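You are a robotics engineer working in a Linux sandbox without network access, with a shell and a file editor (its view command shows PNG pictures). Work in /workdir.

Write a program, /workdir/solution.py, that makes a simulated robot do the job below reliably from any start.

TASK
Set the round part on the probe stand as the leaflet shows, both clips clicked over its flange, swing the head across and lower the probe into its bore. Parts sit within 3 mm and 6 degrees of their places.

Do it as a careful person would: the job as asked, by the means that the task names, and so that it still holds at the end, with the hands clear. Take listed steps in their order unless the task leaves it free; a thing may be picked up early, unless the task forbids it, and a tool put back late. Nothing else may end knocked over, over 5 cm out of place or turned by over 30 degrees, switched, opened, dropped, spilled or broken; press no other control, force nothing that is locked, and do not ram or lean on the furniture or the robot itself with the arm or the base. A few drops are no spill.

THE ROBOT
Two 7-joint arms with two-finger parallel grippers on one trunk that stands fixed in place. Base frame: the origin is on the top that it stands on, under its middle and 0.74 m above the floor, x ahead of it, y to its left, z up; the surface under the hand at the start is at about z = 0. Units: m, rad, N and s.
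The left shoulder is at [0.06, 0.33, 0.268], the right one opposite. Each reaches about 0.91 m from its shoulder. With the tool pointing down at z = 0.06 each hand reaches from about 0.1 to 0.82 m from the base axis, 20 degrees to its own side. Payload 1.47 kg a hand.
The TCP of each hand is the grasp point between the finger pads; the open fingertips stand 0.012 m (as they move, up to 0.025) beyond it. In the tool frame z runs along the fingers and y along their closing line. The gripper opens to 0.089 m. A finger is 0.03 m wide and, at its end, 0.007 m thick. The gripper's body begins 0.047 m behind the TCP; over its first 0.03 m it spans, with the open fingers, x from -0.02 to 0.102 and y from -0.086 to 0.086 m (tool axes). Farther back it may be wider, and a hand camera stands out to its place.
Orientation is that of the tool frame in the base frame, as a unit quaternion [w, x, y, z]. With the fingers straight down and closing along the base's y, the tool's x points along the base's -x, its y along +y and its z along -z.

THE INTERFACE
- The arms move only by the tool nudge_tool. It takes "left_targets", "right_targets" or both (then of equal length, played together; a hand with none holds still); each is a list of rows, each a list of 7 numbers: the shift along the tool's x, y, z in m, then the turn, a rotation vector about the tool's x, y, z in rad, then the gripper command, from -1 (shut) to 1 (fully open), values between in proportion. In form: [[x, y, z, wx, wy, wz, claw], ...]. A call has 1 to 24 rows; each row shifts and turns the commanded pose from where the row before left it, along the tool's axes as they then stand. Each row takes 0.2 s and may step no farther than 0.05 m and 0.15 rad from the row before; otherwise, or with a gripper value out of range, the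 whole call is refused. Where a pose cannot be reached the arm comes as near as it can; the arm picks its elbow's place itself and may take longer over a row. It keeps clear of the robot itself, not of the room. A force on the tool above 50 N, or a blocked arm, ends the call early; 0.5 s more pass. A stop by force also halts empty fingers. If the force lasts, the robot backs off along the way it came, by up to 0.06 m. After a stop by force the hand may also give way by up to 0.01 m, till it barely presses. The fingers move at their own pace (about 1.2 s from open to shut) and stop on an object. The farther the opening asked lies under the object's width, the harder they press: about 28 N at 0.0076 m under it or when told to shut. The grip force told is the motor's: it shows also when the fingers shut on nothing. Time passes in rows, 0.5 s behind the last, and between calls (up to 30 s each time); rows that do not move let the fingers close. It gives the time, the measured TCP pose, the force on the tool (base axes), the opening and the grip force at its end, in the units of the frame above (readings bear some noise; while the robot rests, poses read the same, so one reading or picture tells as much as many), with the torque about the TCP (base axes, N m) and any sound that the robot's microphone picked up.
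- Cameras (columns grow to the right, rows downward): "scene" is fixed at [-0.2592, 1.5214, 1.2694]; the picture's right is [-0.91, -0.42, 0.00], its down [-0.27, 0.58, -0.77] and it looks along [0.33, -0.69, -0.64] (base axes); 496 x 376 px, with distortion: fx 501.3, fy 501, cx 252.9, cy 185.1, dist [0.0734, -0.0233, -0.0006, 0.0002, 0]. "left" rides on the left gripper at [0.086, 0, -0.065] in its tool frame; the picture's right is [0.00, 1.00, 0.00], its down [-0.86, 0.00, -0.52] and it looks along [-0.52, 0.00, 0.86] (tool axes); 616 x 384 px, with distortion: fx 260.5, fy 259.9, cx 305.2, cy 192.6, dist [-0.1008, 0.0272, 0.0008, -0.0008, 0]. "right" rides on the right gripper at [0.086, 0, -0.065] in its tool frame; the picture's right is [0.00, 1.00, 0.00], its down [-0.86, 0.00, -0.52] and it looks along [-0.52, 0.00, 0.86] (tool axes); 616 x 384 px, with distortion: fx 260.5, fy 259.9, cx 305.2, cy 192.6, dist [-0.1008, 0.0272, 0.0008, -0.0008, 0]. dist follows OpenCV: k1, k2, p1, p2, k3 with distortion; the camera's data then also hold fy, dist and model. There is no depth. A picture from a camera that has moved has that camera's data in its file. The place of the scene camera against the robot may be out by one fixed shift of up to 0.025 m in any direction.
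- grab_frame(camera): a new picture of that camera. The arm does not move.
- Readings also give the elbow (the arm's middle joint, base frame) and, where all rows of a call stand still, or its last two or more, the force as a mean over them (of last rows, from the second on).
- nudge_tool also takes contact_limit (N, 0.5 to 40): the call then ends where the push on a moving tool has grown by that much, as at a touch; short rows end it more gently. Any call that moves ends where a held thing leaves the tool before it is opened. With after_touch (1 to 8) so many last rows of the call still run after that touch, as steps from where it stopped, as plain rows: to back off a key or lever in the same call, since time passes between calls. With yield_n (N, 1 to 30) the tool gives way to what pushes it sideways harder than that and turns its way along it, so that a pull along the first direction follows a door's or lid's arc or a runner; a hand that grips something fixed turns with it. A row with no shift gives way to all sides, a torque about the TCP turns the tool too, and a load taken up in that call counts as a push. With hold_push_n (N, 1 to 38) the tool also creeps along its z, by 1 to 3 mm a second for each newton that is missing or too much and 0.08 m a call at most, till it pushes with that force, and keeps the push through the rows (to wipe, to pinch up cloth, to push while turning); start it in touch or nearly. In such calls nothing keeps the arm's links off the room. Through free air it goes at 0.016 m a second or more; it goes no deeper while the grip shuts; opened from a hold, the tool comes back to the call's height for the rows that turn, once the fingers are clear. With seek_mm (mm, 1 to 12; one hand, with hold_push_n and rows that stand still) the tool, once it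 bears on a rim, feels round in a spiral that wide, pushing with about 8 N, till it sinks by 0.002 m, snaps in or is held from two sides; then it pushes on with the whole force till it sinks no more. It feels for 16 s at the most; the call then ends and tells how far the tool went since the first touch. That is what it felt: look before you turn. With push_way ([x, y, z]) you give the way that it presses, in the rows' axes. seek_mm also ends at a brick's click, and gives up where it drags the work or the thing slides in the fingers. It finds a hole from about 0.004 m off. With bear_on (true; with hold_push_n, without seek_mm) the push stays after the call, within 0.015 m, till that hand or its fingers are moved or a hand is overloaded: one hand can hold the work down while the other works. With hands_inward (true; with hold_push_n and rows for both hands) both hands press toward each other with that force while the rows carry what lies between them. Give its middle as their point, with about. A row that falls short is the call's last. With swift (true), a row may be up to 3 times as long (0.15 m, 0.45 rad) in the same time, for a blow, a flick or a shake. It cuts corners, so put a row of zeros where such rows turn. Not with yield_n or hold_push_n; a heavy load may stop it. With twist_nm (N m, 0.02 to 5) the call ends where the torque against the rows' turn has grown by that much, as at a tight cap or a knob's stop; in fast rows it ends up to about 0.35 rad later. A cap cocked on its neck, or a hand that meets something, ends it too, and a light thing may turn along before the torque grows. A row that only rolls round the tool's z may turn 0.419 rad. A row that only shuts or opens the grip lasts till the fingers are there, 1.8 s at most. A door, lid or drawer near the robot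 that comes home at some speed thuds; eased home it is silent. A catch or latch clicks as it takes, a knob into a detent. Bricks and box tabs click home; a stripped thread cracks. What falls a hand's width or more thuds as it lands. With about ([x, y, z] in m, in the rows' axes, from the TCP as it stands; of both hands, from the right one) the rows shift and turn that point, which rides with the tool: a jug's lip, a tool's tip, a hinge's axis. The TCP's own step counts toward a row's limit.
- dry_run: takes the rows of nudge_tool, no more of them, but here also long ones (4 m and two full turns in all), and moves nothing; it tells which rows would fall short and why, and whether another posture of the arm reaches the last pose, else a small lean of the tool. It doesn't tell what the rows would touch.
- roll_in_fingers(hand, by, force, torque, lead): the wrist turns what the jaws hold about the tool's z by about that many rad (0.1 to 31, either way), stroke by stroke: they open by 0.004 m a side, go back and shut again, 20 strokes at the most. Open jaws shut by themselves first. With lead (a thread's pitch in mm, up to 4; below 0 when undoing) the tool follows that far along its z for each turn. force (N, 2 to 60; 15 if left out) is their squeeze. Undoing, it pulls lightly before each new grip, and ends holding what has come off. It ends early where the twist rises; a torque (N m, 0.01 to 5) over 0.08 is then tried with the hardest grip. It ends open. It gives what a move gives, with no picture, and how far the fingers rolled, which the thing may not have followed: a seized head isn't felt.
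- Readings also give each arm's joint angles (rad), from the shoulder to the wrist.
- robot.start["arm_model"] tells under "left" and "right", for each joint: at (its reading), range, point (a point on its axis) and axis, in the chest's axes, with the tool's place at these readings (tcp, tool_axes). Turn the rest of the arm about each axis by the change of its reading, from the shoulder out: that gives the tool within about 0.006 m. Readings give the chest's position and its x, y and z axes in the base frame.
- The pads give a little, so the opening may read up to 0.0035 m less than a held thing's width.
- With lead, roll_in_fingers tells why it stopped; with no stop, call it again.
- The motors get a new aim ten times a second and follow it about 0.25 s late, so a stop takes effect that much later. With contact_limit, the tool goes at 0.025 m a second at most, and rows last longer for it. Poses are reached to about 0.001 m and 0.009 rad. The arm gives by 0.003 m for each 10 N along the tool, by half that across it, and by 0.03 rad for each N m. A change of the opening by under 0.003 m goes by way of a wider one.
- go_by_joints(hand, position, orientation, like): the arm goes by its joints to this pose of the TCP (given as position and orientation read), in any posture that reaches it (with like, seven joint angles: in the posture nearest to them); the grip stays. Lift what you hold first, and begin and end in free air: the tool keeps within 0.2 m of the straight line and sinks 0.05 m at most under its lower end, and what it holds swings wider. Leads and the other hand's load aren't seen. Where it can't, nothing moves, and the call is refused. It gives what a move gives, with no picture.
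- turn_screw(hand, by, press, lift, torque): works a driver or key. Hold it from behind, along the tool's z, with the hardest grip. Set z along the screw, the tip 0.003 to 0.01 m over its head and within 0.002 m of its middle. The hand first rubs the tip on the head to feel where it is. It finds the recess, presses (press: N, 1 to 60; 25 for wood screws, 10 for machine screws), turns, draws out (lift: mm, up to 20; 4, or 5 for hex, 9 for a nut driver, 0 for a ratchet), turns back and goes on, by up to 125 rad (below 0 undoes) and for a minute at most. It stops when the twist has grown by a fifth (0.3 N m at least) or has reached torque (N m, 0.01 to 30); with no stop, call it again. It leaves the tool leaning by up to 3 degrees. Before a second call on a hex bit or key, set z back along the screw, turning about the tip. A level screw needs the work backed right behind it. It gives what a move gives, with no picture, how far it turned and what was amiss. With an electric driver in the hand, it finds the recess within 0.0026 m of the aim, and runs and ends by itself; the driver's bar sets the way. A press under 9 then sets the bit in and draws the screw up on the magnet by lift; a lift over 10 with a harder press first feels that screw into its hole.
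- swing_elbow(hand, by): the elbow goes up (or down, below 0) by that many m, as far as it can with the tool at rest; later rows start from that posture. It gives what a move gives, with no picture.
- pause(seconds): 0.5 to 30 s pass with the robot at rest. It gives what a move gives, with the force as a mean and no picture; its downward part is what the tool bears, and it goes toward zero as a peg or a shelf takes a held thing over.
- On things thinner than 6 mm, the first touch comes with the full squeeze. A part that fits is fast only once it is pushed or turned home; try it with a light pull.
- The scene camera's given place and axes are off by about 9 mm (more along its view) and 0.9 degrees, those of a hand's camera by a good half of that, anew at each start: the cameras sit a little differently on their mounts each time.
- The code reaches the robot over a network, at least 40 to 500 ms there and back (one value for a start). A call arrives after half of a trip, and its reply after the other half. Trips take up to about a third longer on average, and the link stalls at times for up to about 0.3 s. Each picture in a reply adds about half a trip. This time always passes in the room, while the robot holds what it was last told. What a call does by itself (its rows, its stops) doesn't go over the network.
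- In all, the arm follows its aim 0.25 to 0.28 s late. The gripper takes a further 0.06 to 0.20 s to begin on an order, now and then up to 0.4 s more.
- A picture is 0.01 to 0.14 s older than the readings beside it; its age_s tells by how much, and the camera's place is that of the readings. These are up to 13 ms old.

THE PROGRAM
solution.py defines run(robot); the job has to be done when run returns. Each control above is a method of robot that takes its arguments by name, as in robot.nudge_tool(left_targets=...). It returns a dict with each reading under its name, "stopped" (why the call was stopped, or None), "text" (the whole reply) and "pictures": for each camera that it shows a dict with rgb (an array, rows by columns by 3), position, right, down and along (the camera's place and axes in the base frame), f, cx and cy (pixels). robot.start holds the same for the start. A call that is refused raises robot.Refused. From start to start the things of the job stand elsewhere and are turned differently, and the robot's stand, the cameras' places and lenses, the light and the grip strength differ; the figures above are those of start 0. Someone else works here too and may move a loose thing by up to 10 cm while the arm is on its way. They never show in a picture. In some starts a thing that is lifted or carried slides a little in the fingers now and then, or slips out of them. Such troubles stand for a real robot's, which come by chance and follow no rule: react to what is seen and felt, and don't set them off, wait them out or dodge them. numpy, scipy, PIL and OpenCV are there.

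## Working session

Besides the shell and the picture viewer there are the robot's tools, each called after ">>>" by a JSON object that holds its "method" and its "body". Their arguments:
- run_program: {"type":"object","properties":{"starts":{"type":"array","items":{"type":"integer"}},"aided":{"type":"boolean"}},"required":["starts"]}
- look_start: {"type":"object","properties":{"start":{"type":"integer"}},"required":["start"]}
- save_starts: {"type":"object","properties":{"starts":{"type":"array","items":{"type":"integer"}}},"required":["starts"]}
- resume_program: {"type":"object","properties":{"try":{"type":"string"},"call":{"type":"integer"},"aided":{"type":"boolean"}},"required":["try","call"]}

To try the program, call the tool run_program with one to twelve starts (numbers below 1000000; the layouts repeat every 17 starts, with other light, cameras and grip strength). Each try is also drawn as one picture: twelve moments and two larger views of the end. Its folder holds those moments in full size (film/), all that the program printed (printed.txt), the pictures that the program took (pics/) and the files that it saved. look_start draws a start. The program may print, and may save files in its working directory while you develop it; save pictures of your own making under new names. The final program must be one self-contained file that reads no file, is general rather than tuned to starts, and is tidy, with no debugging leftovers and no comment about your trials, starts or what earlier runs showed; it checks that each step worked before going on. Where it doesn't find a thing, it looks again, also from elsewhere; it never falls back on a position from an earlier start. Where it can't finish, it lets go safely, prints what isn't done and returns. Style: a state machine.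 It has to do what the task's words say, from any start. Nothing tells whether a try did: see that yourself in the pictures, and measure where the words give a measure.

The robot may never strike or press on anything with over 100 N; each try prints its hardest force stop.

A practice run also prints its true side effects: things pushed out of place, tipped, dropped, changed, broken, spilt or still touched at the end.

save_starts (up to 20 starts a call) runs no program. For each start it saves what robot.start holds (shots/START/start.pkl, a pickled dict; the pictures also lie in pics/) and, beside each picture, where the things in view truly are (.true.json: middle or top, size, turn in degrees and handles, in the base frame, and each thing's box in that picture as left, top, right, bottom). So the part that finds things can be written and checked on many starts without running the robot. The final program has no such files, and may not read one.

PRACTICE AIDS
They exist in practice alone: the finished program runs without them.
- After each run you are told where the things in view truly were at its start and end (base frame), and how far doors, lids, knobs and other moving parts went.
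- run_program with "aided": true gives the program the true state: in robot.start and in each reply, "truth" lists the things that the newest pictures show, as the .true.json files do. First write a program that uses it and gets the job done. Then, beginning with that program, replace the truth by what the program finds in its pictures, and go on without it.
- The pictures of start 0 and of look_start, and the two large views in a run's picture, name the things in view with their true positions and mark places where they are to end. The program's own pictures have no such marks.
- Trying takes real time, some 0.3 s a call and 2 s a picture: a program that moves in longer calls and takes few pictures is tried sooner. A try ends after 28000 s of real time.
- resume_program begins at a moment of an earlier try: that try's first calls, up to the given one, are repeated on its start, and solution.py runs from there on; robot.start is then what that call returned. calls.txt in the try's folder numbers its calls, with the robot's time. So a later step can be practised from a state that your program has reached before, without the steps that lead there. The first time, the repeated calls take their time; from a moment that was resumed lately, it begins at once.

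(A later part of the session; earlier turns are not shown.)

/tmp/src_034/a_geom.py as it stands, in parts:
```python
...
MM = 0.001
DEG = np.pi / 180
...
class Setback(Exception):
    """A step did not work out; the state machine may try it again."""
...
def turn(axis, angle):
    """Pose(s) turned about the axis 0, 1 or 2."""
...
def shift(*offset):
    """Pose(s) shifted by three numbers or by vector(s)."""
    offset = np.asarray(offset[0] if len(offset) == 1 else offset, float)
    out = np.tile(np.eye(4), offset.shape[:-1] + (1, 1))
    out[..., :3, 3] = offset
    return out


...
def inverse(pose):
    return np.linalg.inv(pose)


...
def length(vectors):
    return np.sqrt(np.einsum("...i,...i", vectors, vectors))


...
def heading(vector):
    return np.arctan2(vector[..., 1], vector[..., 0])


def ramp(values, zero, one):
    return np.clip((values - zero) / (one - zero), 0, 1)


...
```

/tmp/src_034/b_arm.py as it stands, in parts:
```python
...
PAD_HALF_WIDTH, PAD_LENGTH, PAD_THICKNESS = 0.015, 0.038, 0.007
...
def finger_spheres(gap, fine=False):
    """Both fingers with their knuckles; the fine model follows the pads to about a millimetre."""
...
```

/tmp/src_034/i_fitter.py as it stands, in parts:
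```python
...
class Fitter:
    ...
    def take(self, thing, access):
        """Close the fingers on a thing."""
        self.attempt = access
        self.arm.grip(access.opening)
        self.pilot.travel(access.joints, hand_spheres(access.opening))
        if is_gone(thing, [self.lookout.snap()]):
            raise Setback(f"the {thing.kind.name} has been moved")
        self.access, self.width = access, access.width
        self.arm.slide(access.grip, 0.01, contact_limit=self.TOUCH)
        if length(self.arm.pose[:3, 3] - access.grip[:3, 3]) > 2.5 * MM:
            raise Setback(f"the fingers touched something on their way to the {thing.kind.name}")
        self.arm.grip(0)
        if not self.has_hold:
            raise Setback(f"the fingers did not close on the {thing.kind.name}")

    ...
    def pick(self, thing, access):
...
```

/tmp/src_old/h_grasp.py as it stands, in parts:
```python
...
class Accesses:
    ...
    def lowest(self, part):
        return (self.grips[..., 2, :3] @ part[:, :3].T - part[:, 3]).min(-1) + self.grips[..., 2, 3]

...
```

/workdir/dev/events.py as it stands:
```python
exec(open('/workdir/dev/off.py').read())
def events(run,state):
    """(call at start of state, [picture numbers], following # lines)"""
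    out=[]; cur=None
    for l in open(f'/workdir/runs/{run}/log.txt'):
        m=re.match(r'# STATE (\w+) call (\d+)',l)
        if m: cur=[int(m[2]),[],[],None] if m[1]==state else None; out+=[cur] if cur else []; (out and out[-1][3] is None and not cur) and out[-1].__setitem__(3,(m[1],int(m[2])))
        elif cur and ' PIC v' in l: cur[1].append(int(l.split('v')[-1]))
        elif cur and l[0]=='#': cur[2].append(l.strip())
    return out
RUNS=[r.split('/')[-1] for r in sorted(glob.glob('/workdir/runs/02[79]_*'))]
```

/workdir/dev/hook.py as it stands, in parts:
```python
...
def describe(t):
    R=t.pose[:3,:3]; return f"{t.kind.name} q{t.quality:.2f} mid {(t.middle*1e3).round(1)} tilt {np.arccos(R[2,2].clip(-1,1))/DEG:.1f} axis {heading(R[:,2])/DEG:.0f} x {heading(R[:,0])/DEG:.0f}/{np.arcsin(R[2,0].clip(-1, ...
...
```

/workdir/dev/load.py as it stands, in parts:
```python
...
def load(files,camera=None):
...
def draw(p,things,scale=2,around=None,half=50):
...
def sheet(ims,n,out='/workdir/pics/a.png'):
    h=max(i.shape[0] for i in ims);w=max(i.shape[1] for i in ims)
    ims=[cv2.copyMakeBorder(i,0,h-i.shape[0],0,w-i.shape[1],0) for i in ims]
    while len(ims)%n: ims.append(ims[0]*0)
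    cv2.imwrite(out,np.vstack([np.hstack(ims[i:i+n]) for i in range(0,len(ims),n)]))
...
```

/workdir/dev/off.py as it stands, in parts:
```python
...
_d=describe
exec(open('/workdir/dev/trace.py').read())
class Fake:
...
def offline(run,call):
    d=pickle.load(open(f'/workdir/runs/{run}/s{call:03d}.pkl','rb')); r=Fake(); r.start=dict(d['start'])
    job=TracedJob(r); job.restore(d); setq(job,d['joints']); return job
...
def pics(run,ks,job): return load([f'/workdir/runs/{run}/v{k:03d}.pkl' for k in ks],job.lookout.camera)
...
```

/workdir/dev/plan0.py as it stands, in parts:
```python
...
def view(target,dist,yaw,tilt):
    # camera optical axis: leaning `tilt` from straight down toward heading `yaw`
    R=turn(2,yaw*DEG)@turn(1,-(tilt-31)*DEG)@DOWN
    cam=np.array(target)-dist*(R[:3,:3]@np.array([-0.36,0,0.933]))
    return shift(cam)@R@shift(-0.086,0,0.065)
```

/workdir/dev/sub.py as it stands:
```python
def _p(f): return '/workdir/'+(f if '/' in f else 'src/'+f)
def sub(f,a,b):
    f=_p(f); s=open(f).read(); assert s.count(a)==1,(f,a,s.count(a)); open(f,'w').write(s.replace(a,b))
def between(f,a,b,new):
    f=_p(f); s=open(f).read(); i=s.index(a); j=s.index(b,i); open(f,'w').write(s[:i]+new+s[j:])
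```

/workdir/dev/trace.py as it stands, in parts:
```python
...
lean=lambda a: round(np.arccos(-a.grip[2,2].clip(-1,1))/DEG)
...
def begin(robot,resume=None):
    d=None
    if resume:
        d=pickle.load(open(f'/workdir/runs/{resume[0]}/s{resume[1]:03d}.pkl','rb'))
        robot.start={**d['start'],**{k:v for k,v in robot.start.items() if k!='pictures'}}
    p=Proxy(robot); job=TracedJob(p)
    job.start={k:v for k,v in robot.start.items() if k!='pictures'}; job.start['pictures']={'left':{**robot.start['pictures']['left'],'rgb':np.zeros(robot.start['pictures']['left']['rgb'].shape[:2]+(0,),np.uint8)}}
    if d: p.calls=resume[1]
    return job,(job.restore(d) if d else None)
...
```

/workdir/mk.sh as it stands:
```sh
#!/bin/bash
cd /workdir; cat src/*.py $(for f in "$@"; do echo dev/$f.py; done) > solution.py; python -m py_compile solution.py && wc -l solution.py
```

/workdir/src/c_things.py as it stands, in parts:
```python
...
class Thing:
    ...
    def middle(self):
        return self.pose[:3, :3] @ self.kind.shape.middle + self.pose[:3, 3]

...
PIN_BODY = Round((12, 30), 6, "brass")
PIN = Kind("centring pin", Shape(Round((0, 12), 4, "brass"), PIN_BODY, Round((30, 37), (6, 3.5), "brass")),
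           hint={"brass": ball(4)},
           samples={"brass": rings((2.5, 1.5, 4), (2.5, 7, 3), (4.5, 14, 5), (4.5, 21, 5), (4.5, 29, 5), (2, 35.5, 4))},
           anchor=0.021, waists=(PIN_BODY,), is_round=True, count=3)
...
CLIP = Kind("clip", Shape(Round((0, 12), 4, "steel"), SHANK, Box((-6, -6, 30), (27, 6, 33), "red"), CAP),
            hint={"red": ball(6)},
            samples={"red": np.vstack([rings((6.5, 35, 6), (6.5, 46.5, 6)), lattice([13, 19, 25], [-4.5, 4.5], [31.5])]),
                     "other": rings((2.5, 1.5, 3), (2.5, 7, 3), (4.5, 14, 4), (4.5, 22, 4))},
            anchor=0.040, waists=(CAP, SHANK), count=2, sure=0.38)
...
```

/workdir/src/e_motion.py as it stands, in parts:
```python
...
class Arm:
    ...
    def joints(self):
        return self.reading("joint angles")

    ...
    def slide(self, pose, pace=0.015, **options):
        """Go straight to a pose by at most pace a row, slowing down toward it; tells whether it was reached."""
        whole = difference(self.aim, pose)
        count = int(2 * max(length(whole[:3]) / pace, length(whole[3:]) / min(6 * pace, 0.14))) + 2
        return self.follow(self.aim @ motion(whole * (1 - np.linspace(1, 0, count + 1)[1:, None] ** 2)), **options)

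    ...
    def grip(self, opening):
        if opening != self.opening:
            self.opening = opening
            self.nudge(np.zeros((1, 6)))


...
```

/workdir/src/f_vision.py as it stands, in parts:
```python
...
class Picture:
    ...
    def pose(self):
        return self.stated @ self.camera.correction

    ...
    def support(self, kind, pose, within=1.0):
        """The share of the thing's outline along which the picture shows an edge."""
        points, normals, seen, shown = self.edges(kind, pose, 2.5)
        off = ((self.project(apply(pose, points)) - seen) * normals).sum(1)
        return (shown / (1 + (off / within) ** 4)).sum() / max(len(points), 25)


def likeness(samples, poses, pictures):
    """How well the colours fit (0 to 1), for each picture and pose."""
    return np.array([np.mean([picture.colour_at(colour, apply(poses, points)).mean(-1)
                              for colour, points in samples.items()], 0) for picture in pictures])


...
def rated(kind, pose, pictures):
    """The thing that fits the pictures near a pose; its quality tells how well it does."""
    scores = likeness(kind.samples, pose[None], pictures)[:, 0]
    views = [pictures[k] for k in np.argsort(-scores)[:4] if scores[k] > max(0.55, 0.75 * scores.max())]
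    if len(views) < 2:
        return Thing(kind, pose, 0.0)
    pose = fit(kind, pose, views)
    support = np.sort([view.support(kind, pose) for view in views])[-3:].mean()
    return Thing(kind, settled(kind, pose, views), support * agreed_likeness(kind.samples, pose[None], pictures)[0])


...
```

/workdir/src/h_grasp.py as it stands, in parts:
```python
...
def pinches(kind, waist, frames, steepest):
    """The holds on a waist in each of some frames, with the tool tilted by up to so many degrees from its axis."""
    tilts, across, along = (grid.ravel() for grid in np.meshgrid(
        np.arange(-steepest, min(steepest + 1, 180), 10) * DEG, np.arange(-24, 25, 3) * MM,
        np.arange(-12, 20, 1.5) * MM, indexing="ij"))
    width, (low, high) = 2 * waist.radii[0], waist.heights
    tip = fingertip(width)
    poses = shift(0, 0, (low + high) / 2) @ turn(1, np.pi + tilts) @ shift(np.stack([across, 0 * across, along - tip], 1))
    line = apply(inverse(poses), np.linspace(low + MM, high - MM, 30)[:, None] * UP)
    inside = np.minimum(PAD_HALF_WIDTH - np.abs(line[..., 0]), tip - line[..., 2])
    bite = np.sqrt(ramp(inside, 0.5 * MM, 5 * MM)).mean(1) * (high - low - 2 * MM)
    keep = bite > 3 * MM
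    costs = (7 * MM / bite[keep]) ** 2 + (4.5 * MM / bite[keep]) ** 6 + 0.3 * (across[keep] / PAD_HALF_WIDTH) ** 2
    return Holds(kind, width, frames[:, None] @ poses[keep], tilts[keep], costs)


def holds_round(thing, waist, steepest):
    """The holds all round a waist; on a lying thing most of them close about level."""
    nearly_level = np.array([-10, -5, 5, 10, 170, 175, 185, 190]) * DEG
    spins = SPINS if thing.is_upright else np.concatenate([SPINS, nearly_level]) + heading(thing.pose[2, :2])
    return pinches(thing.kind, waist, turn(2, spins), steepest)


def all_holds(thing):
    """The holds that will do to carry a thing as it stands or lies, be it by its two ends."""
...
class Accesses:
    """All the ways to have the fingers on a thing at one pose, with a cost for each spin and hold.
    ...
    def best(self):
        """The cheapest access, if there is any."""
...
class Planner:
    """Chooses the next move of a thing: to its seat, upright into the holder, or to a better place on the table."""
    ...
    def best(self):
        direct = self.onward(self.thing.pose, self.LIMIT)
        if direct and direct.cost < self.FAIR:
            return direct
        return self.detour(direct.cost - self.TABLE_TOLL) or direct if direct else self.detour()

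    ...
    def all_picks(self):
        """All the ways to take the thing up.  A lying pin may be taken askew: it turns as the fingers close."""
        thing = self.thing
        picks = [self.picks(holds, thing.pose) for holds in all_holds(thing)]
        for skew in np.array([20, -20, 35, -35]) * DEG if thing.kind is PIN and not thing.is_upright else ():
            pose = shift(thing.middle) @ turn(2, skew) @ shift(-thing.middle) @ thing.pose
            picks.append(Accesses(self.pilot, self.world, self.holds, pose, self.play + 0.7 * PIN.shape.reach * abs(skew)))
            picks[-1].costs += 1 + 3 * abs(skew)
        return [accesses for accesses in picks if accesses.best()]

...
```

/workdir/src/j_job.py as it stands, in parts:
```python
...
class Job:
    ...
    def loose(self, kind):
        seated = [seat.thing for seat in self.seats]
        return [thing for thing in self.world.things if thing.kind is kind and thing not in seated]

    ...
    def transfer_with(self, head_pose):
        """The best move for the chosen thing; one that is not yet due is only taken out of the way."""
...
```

```bash
cd /workdir; export OMP_NUM_THREADS=1; cat > t.py <<'E'
exec(open('/workdir/dev/events.py').read())
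run='034_start51'
job=offline(run,212); thing=job.target
for play in (4*MM,2.5*MM):
  pl=Planner(job.pilot,thing,job.seat,play)
  for sk in (0,20,-20,35,-35,50,-50):
    skew=sk*DEG; pose = shift(thing.middle) @ turn(2, skew) @ shift(-thing.middle) @ thing.pose
    for holds in (pl.holds,holds_round(thing,PIN_BODY,180)):
        A=Accesses(pl.pilot, pl.world, holds, pose, pl.play + 0.7 * PIN.shape.reach * abs(skew)); n=np.isfinite(A.costs).sum()
        A.costs+=holds.costs; a=A.best()
        print(play,sk,n,a and (round(A.costs.min(),1),lean(a),(inverse(a.hold)[:3,3]*1e3).round(),round(heading(-a.grip[:3,2])/DEG),round(a.grip[2,1],2),a.joints.round(1)))
E
python t.py
```

```text
0.004 0 377 None
0.004 0 552 None
0.004 20 365 None
0.004 20 528 None
0.004 -20 365 (np.float64(12.5), 50, array([ 7., -0., 43.]), 101, np.float64(-0.0), array([-0.1, -0.5, -1.4,  2.8, -0.1,  1.2, -2.5]))
0.004 -20 528 (np.float64(12.5), 50, array([ 7., -0., 43.]), 101, np.float64(-0.0), array([-0.1, -0.5, -1.4,  2.8, -0.1,  1.2, -2.5]))
0.004 35 365 None
0.004 35 528 None
0.004 -35 365 (np.float64(12.4), 50, array([ 7., -0., 43.]), 86, np.float64(-0.0), array([ 0.5,  0.9, -1.6,  2.7,  0.8,  1.7,  2.7]))
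0.004 -35 528 (np.float64(12.4), 50, array([ 7., -0., 43.]), 86, np.float64(-0.0), array([ 0.5,  0.9, -1.6,  2.7,  0.8,  1.7,  2.7]))
0.004 50 441 None
0.004 50 628 (np.float64(12.0), 50, array([-19.,   0.,  10.]), -9, np.float64(0.0), array([ 1.6,  0.6, -1.5,  2.7,  0.3,  1.4,  2.6]))
0.004 -50 441 (np.float64(5.8), 40, array([10.,  0., 38.]), 71, np.float64(-0.0), array([-0.2, -0.3, -0.8,  2.8, -0. ,  1.2, -2.8]))
0.004 -50 628 (np.float64(5.8), 40, array([10.,  0., 38.]), 71, np.float64(-0.0), array([-0.2, -0.3, -0.8,  2.8, -0. ,  1.2, -2.8]))
0.0025 0 483 None
0.0025 0 676 None
0.0025 20 369 None
0.0025 20 536 (np.float64(12.3), 50, array([-19.,   0.,  10.]), -39, np.float64(0.0), array([ 2.1,  0.7, -1.6,  2.8,  0.3,  1.3,  2.4]))
0.0025 -20 369 (np.float64(5.4), 60, array([ 1., -0., 43.]), 101, np.float64(-0.0), array([ 0.1,  0.7, -1.4,  2.7,  0.7,  1.7,  2.8]))
0.0025 -20 536 (np.float64(5.4), 60, array([ 1., -0., 43.]), 101, np.float64(-0.0), array([ 0.1,  0.7, -1.4,  2.7,  0.7,  1.7,  2.8]))
0.0025 35 365 None
0.0025 35 528 None
0.0025 -35 365 (np.float64(12.2), 50, array([ 7., -0., 43.]), 86, np.float64(-0.0), array([ 0.5,  0.9, -1.6,  2.7,  0.8,  1.7,  2.7]))
0.0025 -35 528 (np.float64(12.2), 50, array([ 7., -0., 43.]), 86, np.float64(-0.0), array([ 0.5,  0.9, -1.6,  2.7,  0.8,  1.7,  2.7]))
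0.0025 50 381 None
0.0025 50 560 (np.float64(11.9), 50, array([-19.,   0.,  10.]), -9, np.float64(0.0), array([ 1.6,  0.6, -1.5,  2.7,  0.3,  1.4,  2.6]))
0.0025 -50 381 (np.float64(5.7), 40, array([10.,  0., 38.]), 71, np.float64(-0.0), array([-0.2, -0.3, -0.8,  2.8, -0. ,  1.2, -2.8]))
0.0025 -50 560 (np.float64(5.7), 40, array([10.,  0., 38.]), 71, np.float64(-0.0), array([-0.2, -0.3, -0.8,  2.8, -0. ,  1.2, -2.8]))
```

```bash
cd /workdir; export OMP_NUM_THREADS=1; cat > /tmp/ed.py <<'E'
exec(open('/workdir/dev/sub.py').read())
sub('h_grasp.py','''    inside = np.minimum(PAD_HALF_WIDTH - np.abs(line[..., 0]), tip - line[..., 2])
    bite = np.sqrt(ramp(inside, 0.5 * MM, 5 * MM)).mean(1) * (high - low - 2 * MM)
''','''    margins = np.array([PAD_HALF_WIDTH - np.abs(line[..., 0]), tip - line[..., 2]])
    bite = np.sqrt(ramp(margins, 0.5 * MM, 5 * MM).prod(0)).mean(1) * (high - low - 2 * MM)
''')
E
python /tmp/ed.py; cat > t.py <<'E'
exec(open('/workdir/dev/events.py').read())
run='034_start51'
job=offline(run,212); thing=job.target
for rem in (0,1):
  if rem: job.world.things.remove(min(job.loose(CLIP),key=lambda c:length(c.middle-thing.middle)))
  for play in (4*MM,2.5*MM):
    pl=Planner(job.pilot,thing,job.seat,play)
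    for sk in (0,20,-20,35,-35,'end'):
        skew=sk*DEG if sk!='end' else 0; pose = shift(thing.middle) @ turn(2, skew) @ shift(-thing.middle) @ thing.pose
        holds=all_holds(thing)[-1 if sk=='end' else 0]
        A=Accesses(pl.pilot, pl.world, holds, pose, pl.play + 0.7 * PIN.shape.reach * abs(skew)); n=np.isfinite(A.costs).sum()
        A.costs+=holds.costs; a=A.best()
        if a: k=np.unravel_index(A.costs.argmin(),A.costs.shape); print(rem,play,sk,'cost %.1f hold %.1f lean %d'%(A.costs.min(),holds.costs[k[1]],lean(a)),(inverse(a.hold)[:3,3]*1e3).round(1),round(heading(-a.grip[:3,2])/DEG),'tip',round(lowest(a.grip,finger_spheres(a.width,True))*1e3,1),a.joints.round(1))
E
python t.py
```

```text
0 0.004 -20 cost 13.5 hold 9.3 lean 50 [ 7.5 -0.  42.5] 101 tip 0.5 [-0.1 -0.5 -1.4  2.8 -0.1  1.2 -2.5]
0 0.004 -35 cost 13.3 hold 9.3 lean 50 [ 7.5 -0.  42.5] 86 tip 0.5 [ 0.5  0.9 -1.6  2.7  0.8  1.7  2.7]
0 0.004 end cost 12.0 hold 5.3 lean 18 [ 6.  18.5 21.2] 31 tip 0.7 [ 1.2 -0.6 -1.3  2.8  2.6 -0.9 -2.2]
0 0.0025 20 cost 13.3 hold 9.3 lean 50 [-19.5   0.   10.3] -39 tip 0.5 [ 2.1  0.7 -1.6  2.8  0.3  1.3  2.4]
0 0.0025 -20 cost 5.8 hold 3.3 lean 60 [ 1.5 -0.  43.1] 101 tip 1.1 [ 0.1  0.7 -1.4  2.7  0.7  1.7  2.8]
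0 0.0025 -35 cost 13.2 hold 9.3 lean 50 [ 7.5 -0.  42.5] 86 tip 0.5 [ 0.5  0.9 -1.6  2.7  0.8  1.7  2.7]
0 0.0025 end cost 11.9 hold 5.3 lean 18 [ 6.  18.5 21.2] 31 tip 0.7 [ 1.2 -0.6 -1.3  2.8  2.6 -0.9 -2.2]
1 0.004 -20 cost 13.5 hold 9.3 lean 50 [ 7.5 -0.  42.5] 101 tip 0.5 [-0.1 -0.5 -1.4  2.8 -0.1  1.2 -2.5]
1 0.004 -35 cost 13.3 hold 9.3 lean 50 [ 7.5 -0.  42.5] 86 tip 0.5 [ 0.5  0.9 -1.6  2.7  0.8  1.7  2.7]
1 0.004 end cost 11.9 hold 5.3 lean 18 [ 6.  18.5 21.2] 31 tip 0.7 [ 1.2 -0.6 -1.3  2.8  2.6 -0.9 -2.2]
1 0.0025 20 cost 13.3 hold 9.3 lean 50 [-19.5   0.   10.3] -39 tip 0.5 [ 2.1  0.7 -1.6  2.8  0.3  1.3  2.4]
1 0.0025 -20 cost 5.8 hold 3.3 lean 60 [ 1.5 -0.  43.1] 101 tip 1.1 [ 0.1  0.7 -1.4  2.7  0.7  1.7  2.8]
1 0.0025 -35 cost 13.2 hold 9.3 lean 50 [ 7.5 -0.  42.5] 86 tip 0.5 [ 0.5  0.9 -1.6  2.7  0.8  1.7  2.7]
1 0.0025 end cost 11.9 hold 5.3 lean 18 [ 6.  18.5 21.2] 31 tip 0.7 [ 1.2 -0.6 -1.3  2.8  2.6 -0.9 -2.2]
```

```bash
cd /workdir; export OMP_NUM_THREADS=1; cat > /tmp/ed.py <<'E'
exec(open('/workdir/dev/sub.py').read())
sub('h_grasp.py','np.array([20, -20, 35, -35]) * DEG if','np.array([12, -12, 24, -24]) * DEG if')
sub('h_grasp.py','self.play + 0.7 * PIN.shape.reach * abs(skew)','self.play + 8 * MM * abs(skew)')
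sub('i_fitter.py','''        if length(self.arm.pose[:3, 3] - access.grip[:3, 3]) > 2.5 * MM:
            raise Setback(f"the fingers touched something on their way to the {thing.kind.name}")
''','''        lag = (access.grip - self.arm.pose)[:3, 3]
        if length(lag) > 2.5 * MM:
            raise Setback(f"the fingers touched something on their way to the {thing.kind.name}")
        if length(lag) > 0.6 * MM:
            self.arm.slide(shift(lag) @ self.arm.aim, contact_limit=self.TOUCH)
''')
E
python /tmp/ed.py; cat > t.py <<'E'
exec(open('/workdir/dev/events.py').read())
run='034_start51'
job=offline(run,212); t0=time.time()
tr=job.transfer_with(job.head.pose); print(time.time()-t0)
print(tr.goal.name,tr.goal.pose[:3,3],tr.cost,lean(tr.pick),lean(tr.put),tr.pick.width,tr.pick.opening,inverse(tr.pick.hold)[:3,3],heading(tr.pick.grip[:3,1])/DEG,describe(job.target))
E
python t.py; cat dev/routes.py | head -30
```

```text
5.207492351531982
the table [0.16  0.657 0.006] 9.85728717623217 50 50 0.012 0.026702064327658225 [ 0.004 -0.     0.04 ] -173.26307229277646 centring pin q0.80 mid [159.5 370.2   6. ] tilt 90.0 axis 121 x 31/-18
exec(open('/workdir/dev/off.py').read())
def stats(job,q,hand):
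    q0=job.arm.joints; t0=time.process_time()
    try: r=Route(job.pilot,q,hand)
    except NoWay: setq(job,q); return None
    P=[q0]+r.stops; Q=np.vstack([np.linspace(a,b,20) for a,b in zip(P,P[1:])]); X=KIN.frames(Q)[:,6,:3,3]; setq(job,q)
    return X[:,2].max()*1e3,length(np.diff(X,axis=0)).sum()*1e3,length(X[0]-X[-1])*1e3,sum(np.abs(a-b).max() for a,b in zip(P,P[1:])),time.process_time()-t0
def plan_layout(k):
    job=layout(k); out=[]; f=job.fitter; ALL=[]; T0=time.process_time()
    for seat in job.seats:
        kind=seat.kind; job.seat=seat
        if not job.loose(kind): continue
        thing=job.target=min(job.loose(kind),key=lambda t:-0.5*t.is_upright-0.3*t.quality)
        for _ in range(4):
            job.arm.opening=FULL_GAP
            for ang in (0,40):
                job.head.pose=job.head_pose(ang*DEG); tr=job.transfer_with(job.head.pose)
                if tr: break
            if not tr: out.append(f"{kind.name[:4]} NONE{(thing.middle[:2]*1e3).round()}"); break
            g=tr.goal; e=stats(job,tr.pick.joints,hand_spheres(tr.pick.opening)); job.world.things.remove(thing)
            job.arm.opening=0; job.arm.reply['left_finger_gap']=f.width=tr.pick.width; f.thing=thing; f.in_hand=inverse(tr.pick.hold)
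            a=f.access_with_load(g) or tr.put; s=stats(job,a.joints,f.loaded_hand())
            out.append(f"{kind.name[:2]}{'@' if ang else ''}{'S' if g is seat else 'H' if g.depth else 'T'}{tr.cost:.0f}"+('F' if abs(a.joints[4])>1.6 or abs(tr.pick.joints[4])>1.6 else '')+('' if e else ' NOWAY0')+(' NOWAY' if not s else f" z{s[0]:.0f} +{s[1]-s[2]:.0f}" if s[0]>190 or s[1]-s[2]>200 else ''))
            if s: ALL.append(s)
            if s and (s[0]>230 or s[1]-s[2]>400): out[-1]+=f'\n     {tr.pick.joints.round(1)}{(tr.pick.grip[:3,3]*1e3).round()} {a.joints.round(1)}{(a.grip[:3,3]*1e3).round()}\n'
            thing.pose=g.pose.copy(); job.world.things.append(thing)
            if g is seat: break
            if g.depth and not kind.is_round: thing.pose=a.grip@inverse(a.hold); thing.pose[2,3]=g.pose[2,3]
        thing.pose=seat.pose; seat.thing=thing
    print(k%17,' | '.join(out),f'[{time.process_time()-T0:.0f}s]',flush=True); return ALL
```

```bash
cd /workdir; grep -B1 -A3 'STATE check' runs/034_start53/log.txt | grep 'STATE check' | tail -1; python - <<'E'
exec(open('/workdir/dev/sub.py').read())
sub('dev/trace.py','''    d=None
    if resume:
''','''    d=None
    if isinstance(resume,list):
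        resume=min(resume,key=lambda r:np.abs(pickle.load(open(f'/workdir/runs/{r[0]}/s{r[1]:03d}.pkl','rb'))['joints']-robot.start['left_joint angles']).max())
    if resume:
''')
E
ls runs/034_start53/s2[0-9]*.pkl | tr '\n' ' '
```

```text
# STATE check call 277
runs/034_start53/s220.pkl runs/034_start53/s241.pkl runs/034_start53/s251.pkl runs/034_start53/s277.pkl 
```

```bash
cd /workdir; echo "RESUME=[('034_start51',212),('034_start53',277)]" > dev/res.py; ./mk.sh hook trace res
```

```text
2197 solution.py
```

>>> {"method": "resume_program", "body": {"try": "034_start51", "call": 212, "aided": true}}

```text
start 51: the program ran to its end; ended at 1967 s after 956 calls; force stops 0; side effects: none; picture: runs/035_start51/film.png
truly, at the start (base frame, m): glass insert middle [0.332, 0.675, 0.007], turned 53.0 degrees; round part middle [0.126, 0.548, 0.012], turned -125.0 degrees; centring pin middle [0.351, 0.215, 0.019], turned -169.0 degrees; centring pin middle [0.081, 0.405, 0.019], turned -157.0 degrees; centring pin middle [0.16, 0.37, 0.006], turned -149.0 degrees; stage clip middle [0.198, 0.33, 0.007], turned -29.0 degrees; stage clip middle [0.348, 0.356, 0.007], turned -23.0 degrees; leaflet middle [0.623, -0.115, 0.133], turned -90.0 degrees; blue mandrel middle [0.058, 0.75, 0.025], turned 90.0 degrees; blue mandrel middle [0.112, 0.75, 0.025], turned 90.0 degrees; blue mandrel middle [0.058, 0.804, 0.025], turned 90.0 degrees; datum ball middle [0.166, 0.75, 0.031], turned 90.0 degrees; blue mandrel middle [0.112, 0.804, 0.025], turned 90.0 degrees; datum ball middle [0.166, 0.804, 0.031], turned 90.0 degrees; carrying knob middle [-0.01, 0.818, 0.02], turned 90.0 degrees; mandrel holder middle [0.139, 0.777, 0.01], turned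 -90.0 degrees
truly, at the end (base frame, m): glass insert middle [0.263, 0.518, 0.042], turned -15.0 degrees; round part middle [0.126, 0.548, 0.012], turned -125.0 degrees; centring pin middle [0.238, 0.543, 0.047], turned 145.0 degrees; centring pin middle [0.299, 0.518, 0.047], turned 93.0 degrees; stage clip middle [0.198, 0.33, 0.007], turned -29.0 degrees; stage clip middle [0.348, 0.356, 0.007], turned -23.0 degrees; leaflet middle [0.393, 0.985, 0.133], turned -90.0 degrees; datum ball middle [0.166, 0.75, 0.031], turned 90.0 degrees; small probe head middle [0.37, 0.6, 0.2], slid to 0.0 (shut 0.0, open 0.05); mandrel holder middle [0.139, 0.777, 0.01], turned -90.0 degrees; inspection pallet middle [0.159, 0.985, 0.037], turned -90.0 degrees; blue mandrel middle [0.112, 0.75, 0.025], turned 90.0 degrees; blue mandrel middle [0.058, 0.75, 0.025], turned 90.0 degrees; swivel column middle [0.386, 0.518, 0.118], turned to 0.0 degrees (shut 0.0, open 90.0); black thumb nut middle [0.014, 0.942, 0.007], turned 90.0 degrees; turned bush middle [0.189, 1.156, 0.011], turned 90.0 degrees
truly, parts that move: small probe head slides from 0 (shut) to 50 (open) mm: 0 at the start, 0 to 0 on the way, 0 at the end; swivel column turns from 0 (shut) to 90 (open) degrees: 0 at the start, 0 to 0 on the way, 0 at the end
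setback: the fingers did not close on the centring pin
setback: the centring pin is not where it was
setback: no centring pin is to be seen
setback: no centring pin is to be seen
setback: the fingers cannot get at the centring pin
setback: the centring pin is not where it was
not done: setting centring pin 3, setting the round part, setting the left clip, setting the right clip, swinging the head across and lowering the probe
real 1893 cpu 341 seated 3
```

>>> {"method": "resume_program", "body": {"try": "034_start53", "call": 277, "aided": true}}

```text
start 53: the program ran to its end; ended at 1328 s after 451 calls; force stops 0; side effects: none; picture: runs/036_start53/film.png
truly, at the start (base frame, m): glass insert middle [0.136, 0.204, 0.007], turned -99.0 degrees; round part middle [0.36, 0.503, 0.012], turned 99.0 degrees; centring pin middle [0.169, 0.31, 0.019], turned 12.0 degrees; centring pin middle [0.387, 0.225, 0.019], turned -104.0 degrees; centring pin middle [0.365, 0.064, 0.019], turned -96.0 degrees; stage clip middle [0.172, 0.401, 0.007], turned 133.0 degrees; stage clip middle [0.401, 0.148, 0.007], turned -169.0 degrees; leaflet middle [0.581, 0.202, 0.133], turned -79.0 degrees; swivel column middle [0.386, 0.318, 0.118], turned to 0.0 degrees (shut 0.0, open 90.0); pin holder middle [0.269, 0.14, 0.01], turned -90.0 degrees; clear window ring middle [0.436, -0.129, 0.004], turned 90.0 degrees; small probe head middle [0.37, 0.4, 0.2], slid to 0.0 (shut 0.0, open 0.05); datum ball middle [0.166, 0.604, 0.031], turned 90.0 degrees; datum ball middle [0.22, 0.604, 0.031], turned 90.0 degrees; leaflet middle [0.393, 0.785, 0.133], turned -90.0 degrees; inspection pallet middle [0.159, 0.785, 0.037], turned -90.0 degrees
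truly, at the end (base frame, m): glass insert middle [0.265, 0.318, 0.042], turned -134.0 degrees; round part middle [0.264, 0.318, 0.061], turned 172.0 degrees; centring pin middle [0.239, 0.344, 0.047], turned -24.0 degrees; centring pin middle [0.3, 0.318, 0.047], turned -94.0 degrees; centring pin middle [0.239, 0.292, 0.047], turned 50.0 degrees; stage clip middle [0.264, 0.359, 0.052], turned -1.0 degrees; stage clip middle [0.264, 0.277, 0.052], turned 179.0 degrees; small probe head middle [0.304, 0.303, 0.15], slid to 0.05 (shut 0.0, open 0.05); swivel column middle [0.386, 0.318, 0.118], turned to 89.8 degrees (shut 0.0, open 90.0); pin holder middle [0.262, 0.134, 0.01], turned -90.0 degrees; datum ball middle [0.166, 0.55, 0.031], turned 90.0 degrees; datum ball middle [0.22, 0.604, 0.031], turned 90.0 degrees; leaflet middle [0.581, 0.202, 0.133], turned -79.0 degrees; datum ball middle [0.166, 0.604, 0.031], turned 90.0 degrees; mandrel holder middle [0.139, 0.577, 0.01], turned -90.0 degrees; blue mandrel middle [0.058, 0.55, 0.025], turned 90.0 degrees
truly, parts that move: swivel column turns from 0 (shut) to 90 (open) degrees: 0 at the start, 0 to 90 on the way, 89.8 at the end; small probe head slides from 0 (shut) to 50 (open) mm: 0 at the start, 0 to 50 on the way, 50 at the end
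setback: the round part does not sit as it should
setback: the left clip does not sit as it should
done: the part is clipped to the stand and the probe is in its bore
real 717 cpu 81 seated 7
```

```bash
cd /workdir; W=200 ./lg 035_start51 | head -24;  W=200 ./lg 035_start51 | grep '^#' | grep -E 'pin q|SETB' | head; W=200 ./lg 036_start53 | grep '^#' | grep -v -E 'STATE (choose|inspect|plan|pick|put)' | head -50; python - <<'E'
import pickle,glob
for k in (0,1,2,3,4,5,6,7):
    d=pickle.load(open(f'/workdir/runs/035_start51/v{k:03d}.pkl','rb'))
    t=d['truth']; t=t['things'] if isinstance(t,dict) else t
    print(k,[(x['centre']) for x in t if x['name'] in('centring pin',)])
E
```

```text
# STATE plan call 212
# plan the table [160. 657.] 9.9 lean 50 50 width 12.0 lift [-3. 27. 48.] at [ 4.5 -0. 39.5]
# STATE pick call 212
213 t349.8 nudge1 [0. 0. 0.] c-0.40 -> [180.1 381.3 91.7] F [-0.2, -0.5, 0.0] gap 27.0 0.1
214 t351.5 go -> [178.6 392.8 91.6] F [0.2, -1.0, 0.1] gap 27.0 0.0 [-0.1 -0.5 -0.6 2.9 -0.1 1.3 -0.5]
215 t353.1 go -> [174. 403.7 88.9] F [0.3, -0.2, -0.1] gap 27.0 0.2 [-0.1 -0.5 -0.9 2.9 -0.1 1.3 -1.2]
216 t354.7 go -> [165.4 410.7 83.1] F [-0.3, 0.3, -0.1] gap 27.0 0.1 [-0.1 -0.5 -1.1 2.8 -0.1 1.3 -1.8]
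217 t356.3 go -> [154.3 412.8 75.7] F [0.6, 0.1, 0.2] gap 27.0 0.1 [-0. -0.6 -1.4 2.8 -0.2 1.3 -2.5]
218 PIC v000
219 t360.0 nudge12 [-18.8 -0. 51.7] c-0.40 {lim4.0} -> [157.9 383.9 27.9] F [-0.2, 0.2, -0.4] gap 27.0 0.2
220 t361.1 nudge2 [-0.5 0. -0.7] c-0.40 {lim4.0} -> [158. 384.9 28.1] F [-0.1, -0.3, 0.2] gap 27.0 0.1
221 t362.5 nudge1 [0. 0. 0.] c-1.00 -> [158. 384.9 28. ] F [-0.6, -0.3, 0.2] gap 0.3 22.0
# SETBACK the fingers did not close on the centring pin
# STATE recover call 221
222 t363.8 nudge1 [0. 0. 0.] c-0.40 -> [158. 384.9 28. ] F [0.1, -0.2, 0.6] gap 27.1 0.1
223 t367.0 nudge9 [ 18.7 0. -51.3] c-0.40 {lim13.0} -> [154.3 413.5 74.8] F [0.2, 0.9, 0.3] gap 27.1 0.0
# STATE choose call 223
# STATE inspect_holder call 223
224 t369.1 go -> [227.1 392.2 109.5] F [0.6, 0.4, 0.5] gap 27.1 0.1 [ 0. -0.7 -0.7 2.9 -0.1 1.2 -1.6]
225 t371.0 go -> [271.8 336.1 142.7] F [0.6, -0.8, -0.1] gap 27.1 0.0 [ 0.1 -0.8 -0. 2.9 -0.1 1.1 -0.6]
226 t372.6 nudge1 [0. 0. 0.] c1.00 -> [271.8 335.8 142.4] F [0.6, -0.1, -0.3] gap 88.9 0.1
227 PIC v001
228 t374.8 go -> [266.5 338.9 142. ] F [1.1, 0.1, -0.6] gap 88.9 0.1 [-0.1 -0.8 0.1 2.9 0.1 1.1 0.1]
229 t376.5 go -> [269.3 344.6 141.9] F [0.1, -0.2, -0.6] gap 88.9 0.1 [-0.4 -0.8 0.2 2.9 0.3 1.1 0.9]
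# SETBACK the fingers did not close on the centring pin
# SETBACK the centring pin is not where it was
# centring pin q0.35 mid [ -7.8 819.2 18. ] tilt 29.7 axis 7 x -138/25
# centring pin q0.32 mid [-13.4 814.4 18.4] tilt 25.4 axis -87 x 119/23
# centring pin q0.47 mid [ 216.2 -114.9 16.4] tilt 41.9 axis 153 x 167/-41
# centring pin q0.30 mid [ 215.3 -115. 17.4] tilt 35.6 axis 167 x 164/-36
# centring pin q0.35 mid [ -3.4 876.9 28.5] tilt 47.1 axis -1 x -113/22
# centring pin q0.39 mid [ -7.1 878.1 21.8] tilt 33.7 axis -63 x -69/-34
# centring pin q0.28 mid [ 294.3 -120.2 27.7] tilt 136.8 axis -111 x 159/-0
# centring pin q0.27 mid [311.8 -74.5 17.1] tilt 144.9 axis 104 x -172/4
# STATE check call 277
# SETBACK the round part does not sit as it should
# check the round part 0.54 [ 0.6 -2.9 -0. -2.1 -0.7 -0. ]
# STATE recover call 305
# round part q0.51 mid [265.1 315.5 60.4] tilt 1.4 axis 112 x 0/1
# STATE adjust call 333
# STATE check call 342
# check the round part 0.51 [ 0.5 -0.1 -0.8 0.9 -1.4 0. ]
# holder q0.77 mid [269.2 139.7 10. ] tilt 0.0 axis 0 x 0/0
# clip q0.65 mid [172.1 400.2 7.3] tilt 87.7 axis 78 x -12/-2
# plan the holder [240. 94.] 9.2 lean 13 80 width 16.0 lift [ 8. -2. 44.] at [-48.9 0. 30.5]
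# load [0. 0. 0.1] [-0. 0.7 -0. ]
# load [-2. -0. 0.2] [-0. 0.4 0. ]
# height 9.6 -> -3.7 lim 2.0 off [-0.3 -6.7]
# clip q0.57 mid [231.3 78.7 31.5] tilt 0.7 axis 58 x -101/1
# plan the left clip [264. 368.] 2.1 lean 11 10 width 16.0 lift [ 0. -0. 45.] at [-10. -0. 60.4]
# load [-0.8 0. 0.8] [ 0. -0. -0.]
# load [-0.3 0.1 0.9] [-0. -0. 0.]
# height 9.3 -> -0.6 lim 4.0 off [-0.1 0.4]
# STATE check call 448
# SETBACK the left clip does not sit as it should
# check the left clip 0.57 [ 0.1 0. 0. 0. 0. -5.9]
# STATE recover call 488
# clip q0.64 mid [263.4 359.4 52. ] tilt 0.0 axis 0 x -97/0
# STATE adjust call 512
# STATE check call 525
# check the left clip 0.6 [-1.2 0.1 0. 0. 0. -0.4]
# holder q0.77 mid [262.5 134.6 10. ] tilt 0.0 axis 0 x 0/0
# clip q0.64 mid [401.5 148.1 7.3] tilt 87.4 axis 137 x 47/-5
# plan the holder [233. 134.] 4.7 lean 7 80 width 16.0 lift [-0. -0. 45.] at [-51.9 0. 27.5]
# load [-0.1 0.2 0.3] [-0. 1. 0.]
# load [-1.5 0.1 0.3] [0. 0.5 0. ]
# height 10.4 -> 0.1 lim 2.0 off [-1. 0.]
# clip q0.57 mid [242.2 135.5 32. ] tilt 0.0 axis 0 x 5/0
# plan the right clip [264. 268.] 1.8 lean 10 10 width 16.0 lift [ 0. 0. 45.] at [ 7. 0. 60.4]
# load [ 0.1 -0. 0.4] [ 0. -0.2 0. ]
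# load [ 0.3 -0.1 1. ] [-0. -0. 0.]
# height 0.1 -> 0.1 lim 4.0 off [-0.2 0.1]
# STATE check call 628
# check the right clip 0.52 [-0.4 -0.1 0. 0. 0. -1.9]
# STATE review call 638
# review centring pin 1 0.0 [ 0.4 -0.3 0. 0. 0. 0. ]
# review centring pin 2 0.55 [ 0.4 -0.1 0. 0. 0. -0. ]
# review centring pin 3 0.62 [-0.2 -1. 0. 0. 0. 0. ]
# review the round part 0.59 [-0. -0.3 -0.6 1.2 0.2 -0. ]
# review the left clip 0.56 [ 0.6 -0.2 0. 0. 0. 0.4]
# review the right clip 0.56 [-0.5 0.2 -0. 0. 0. -1.2]
# centring pin q0.66 mid [300.9 317.7 46.5] tilt 0.0 axis 0 x -153/0
# STATE check call 666
# check centring pin 1 0.62 [ 1. -0.2 0. 0. 0. 0. ]
0 [[0.238, 0.543, 0.047], [0.299, 0.518, 0.047], [0.16, 0.37, 0.006]]
1 [[0.238, 0.543, 0.047], [0.299, 0.518, 0.047], [0.092, 0.346, 0.006]]
2 [[0.238, 0.543, 0.047], [0.299, 0.518, 0.047], [0.092, 0.346, 0.006]]
3 [[0.238, 0.543, 0.047], [0.299, 0.518, 0.047], [0.092, 0.346, 0.006]]
4 [[0.238, 0.543, 0.047], [0.299, 0.518, 0.047], [0.092, 0.346, 0.006]]
5 [[0.238, 0.543, 0.047], [0.299, 0.518, 0.047], [0.092, 0.346, 0.006]]
6 [[0.238, 0.543, 0.047], [0.299, 0.518, 0.047], [0.092, 0.346, 0.006]]
7 [[0.238, 0.543, 0.047], [0.299, 0.518, 0.047], [0.092, 0.346, 0.006]]
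```

```bash
cd /workdir; W=200 ./lg 035_start51 | grep -E '^#|PIC' | grep -v 'cam \|STATE choose' | awk '/cannot get/{print NR}' ; W=200 ./lg 035_start51 | grep -E '^#|PIC' | grep -v 'cam \|STATE choose' | grep -B16 'cannot get'
```

```text
345
1085 PIC v224
1089 PIC v225
# centring pin q0.26 mid [317.5 932.7 40.6] tilt 16.0 axis -161 x -166/-16
# STATE inspect_holder call 1089
1094 PIC v226
1099 PIC v227
1102 PIC v228
# holder q0.73 mid [268. 339.9 10. ] tilt 0.0 axis 0 x 0/0
# STATE inspect call 1102
1106 PIC v229
1109 PIC v230
1113 PIC v231
1116 PIC v232
1119 PIC v233
# centring pin q0.57 mid [322.7 930.7 38.9] tilt 40.9 axis 154 x 60/4
# STATE plan call 1119
# SETBACK the fingers cannot get at the centring pin
```

```bash
cd /workdir; export OMP_NUM_THREADS=1; cat > t.py <<'E'
exec(open('/workdir/dev/events.py').read())
run='035_start51'
job=offline(run,1119); P=pics(run,range(229,234),job); t=job.target
print([round(p.support(PIN,t.pose),2) for p in P], likeness(PIN.samples,t.pose[None],P).ravel())
ims=[draw(p,[t],3,t.middle,50) for p in P]
names={}
for f in glob.glob(f'/workdir/runs/{run}/v*.pkl'):
    d=pickle.load(open(f,'rb'))['truth']; d=d['things'] if isinstance(d,dict) else d
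    for x in d: names.setdefault(x['name'],set()).add(tuple(x['centre'])+tuple(x['size']))
for n,v in names.items(): print(n,len(v),[tuple(round(a*1e3) for a in x) for x in list(v)[:2]])
e=[x for x in events(run,'inspect')]
for x in e[1:]:
    job=offline(run,x[0]); t=job.target
    if len(ims)<15 and abs(t.middle[1]-0.85)>0.1: P=pics(run,x[1][:2],job); ims+=[draw(p,[t],3,t.middle,50) for p in P]
sheet(ims,5)
E
python t.py
```

```text
[np.float64(0.21), np.float64(0.67), np.float64(0.14), np.float64(0.99), np.float64(0.15)] [0.33  0.845 0.176 1.    0.272]Traceback (most recent call last):
  File "/workdir/t.py", line 9, in <module>
    for x in d: names.setdefault(x['name'],set()).add(tuple(x['centre'])+tuple(x['size']))
                                                                               ~^^^^^^^^
KeyError: 'size'
```

View /workdir/pics/a.png

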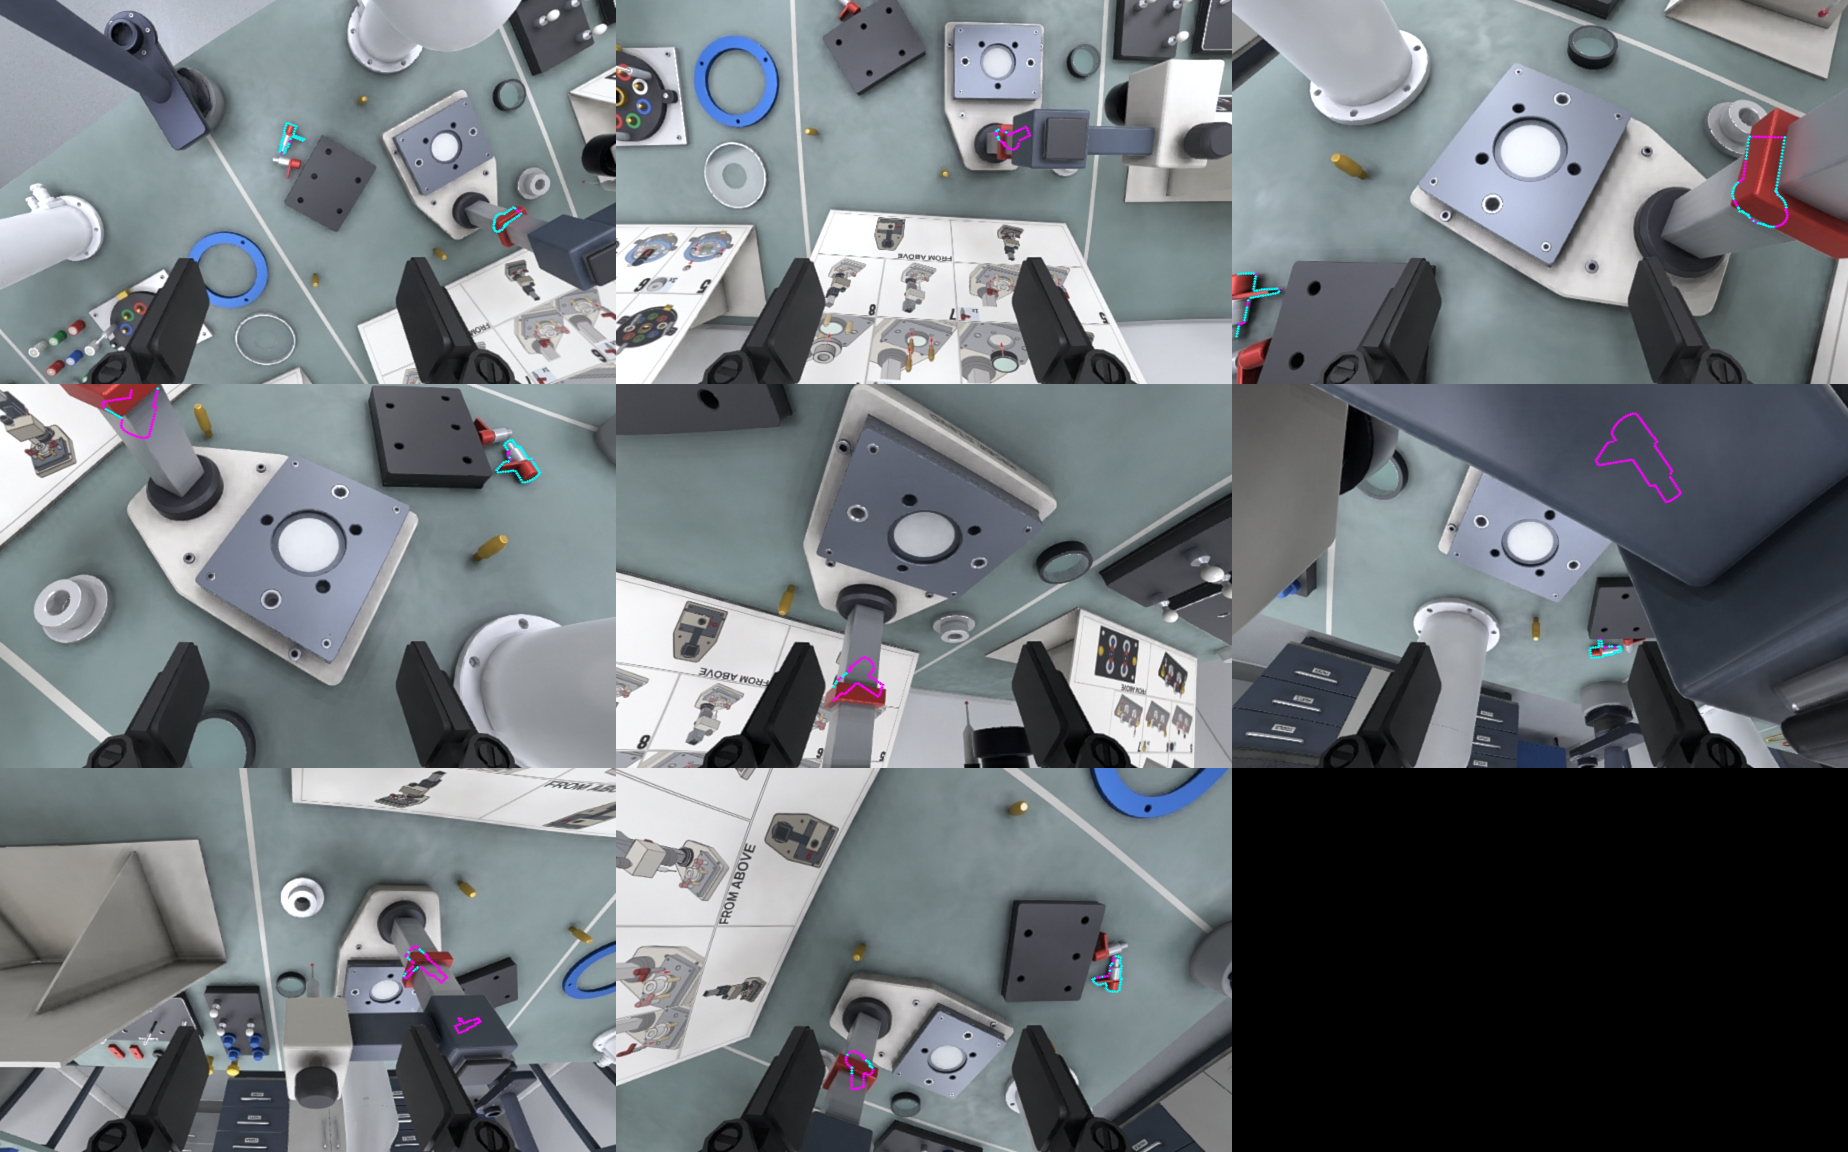

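```bash
cd /workdir; cat > /tmp/ed.py <<'E'
exec(open('/workdir/dev/sub.py').read())
sub('f_vision.py','''    support = np.sort([view.support(kind, pose) for view in views])[-3:].mean()
''','''    support = np.sort([view.support(kind, pose) for view in views] + [0] * (len(pictures) > 4))[-3:].mean()
''')
sub('f_vision.py','''its quality tells how well it does."""''','''its quality tells how well, in three of them if there are many."""''')
E
python /tmp/ed.py; ./mk.sh hook trace
```

```text
2196 solution.py
```

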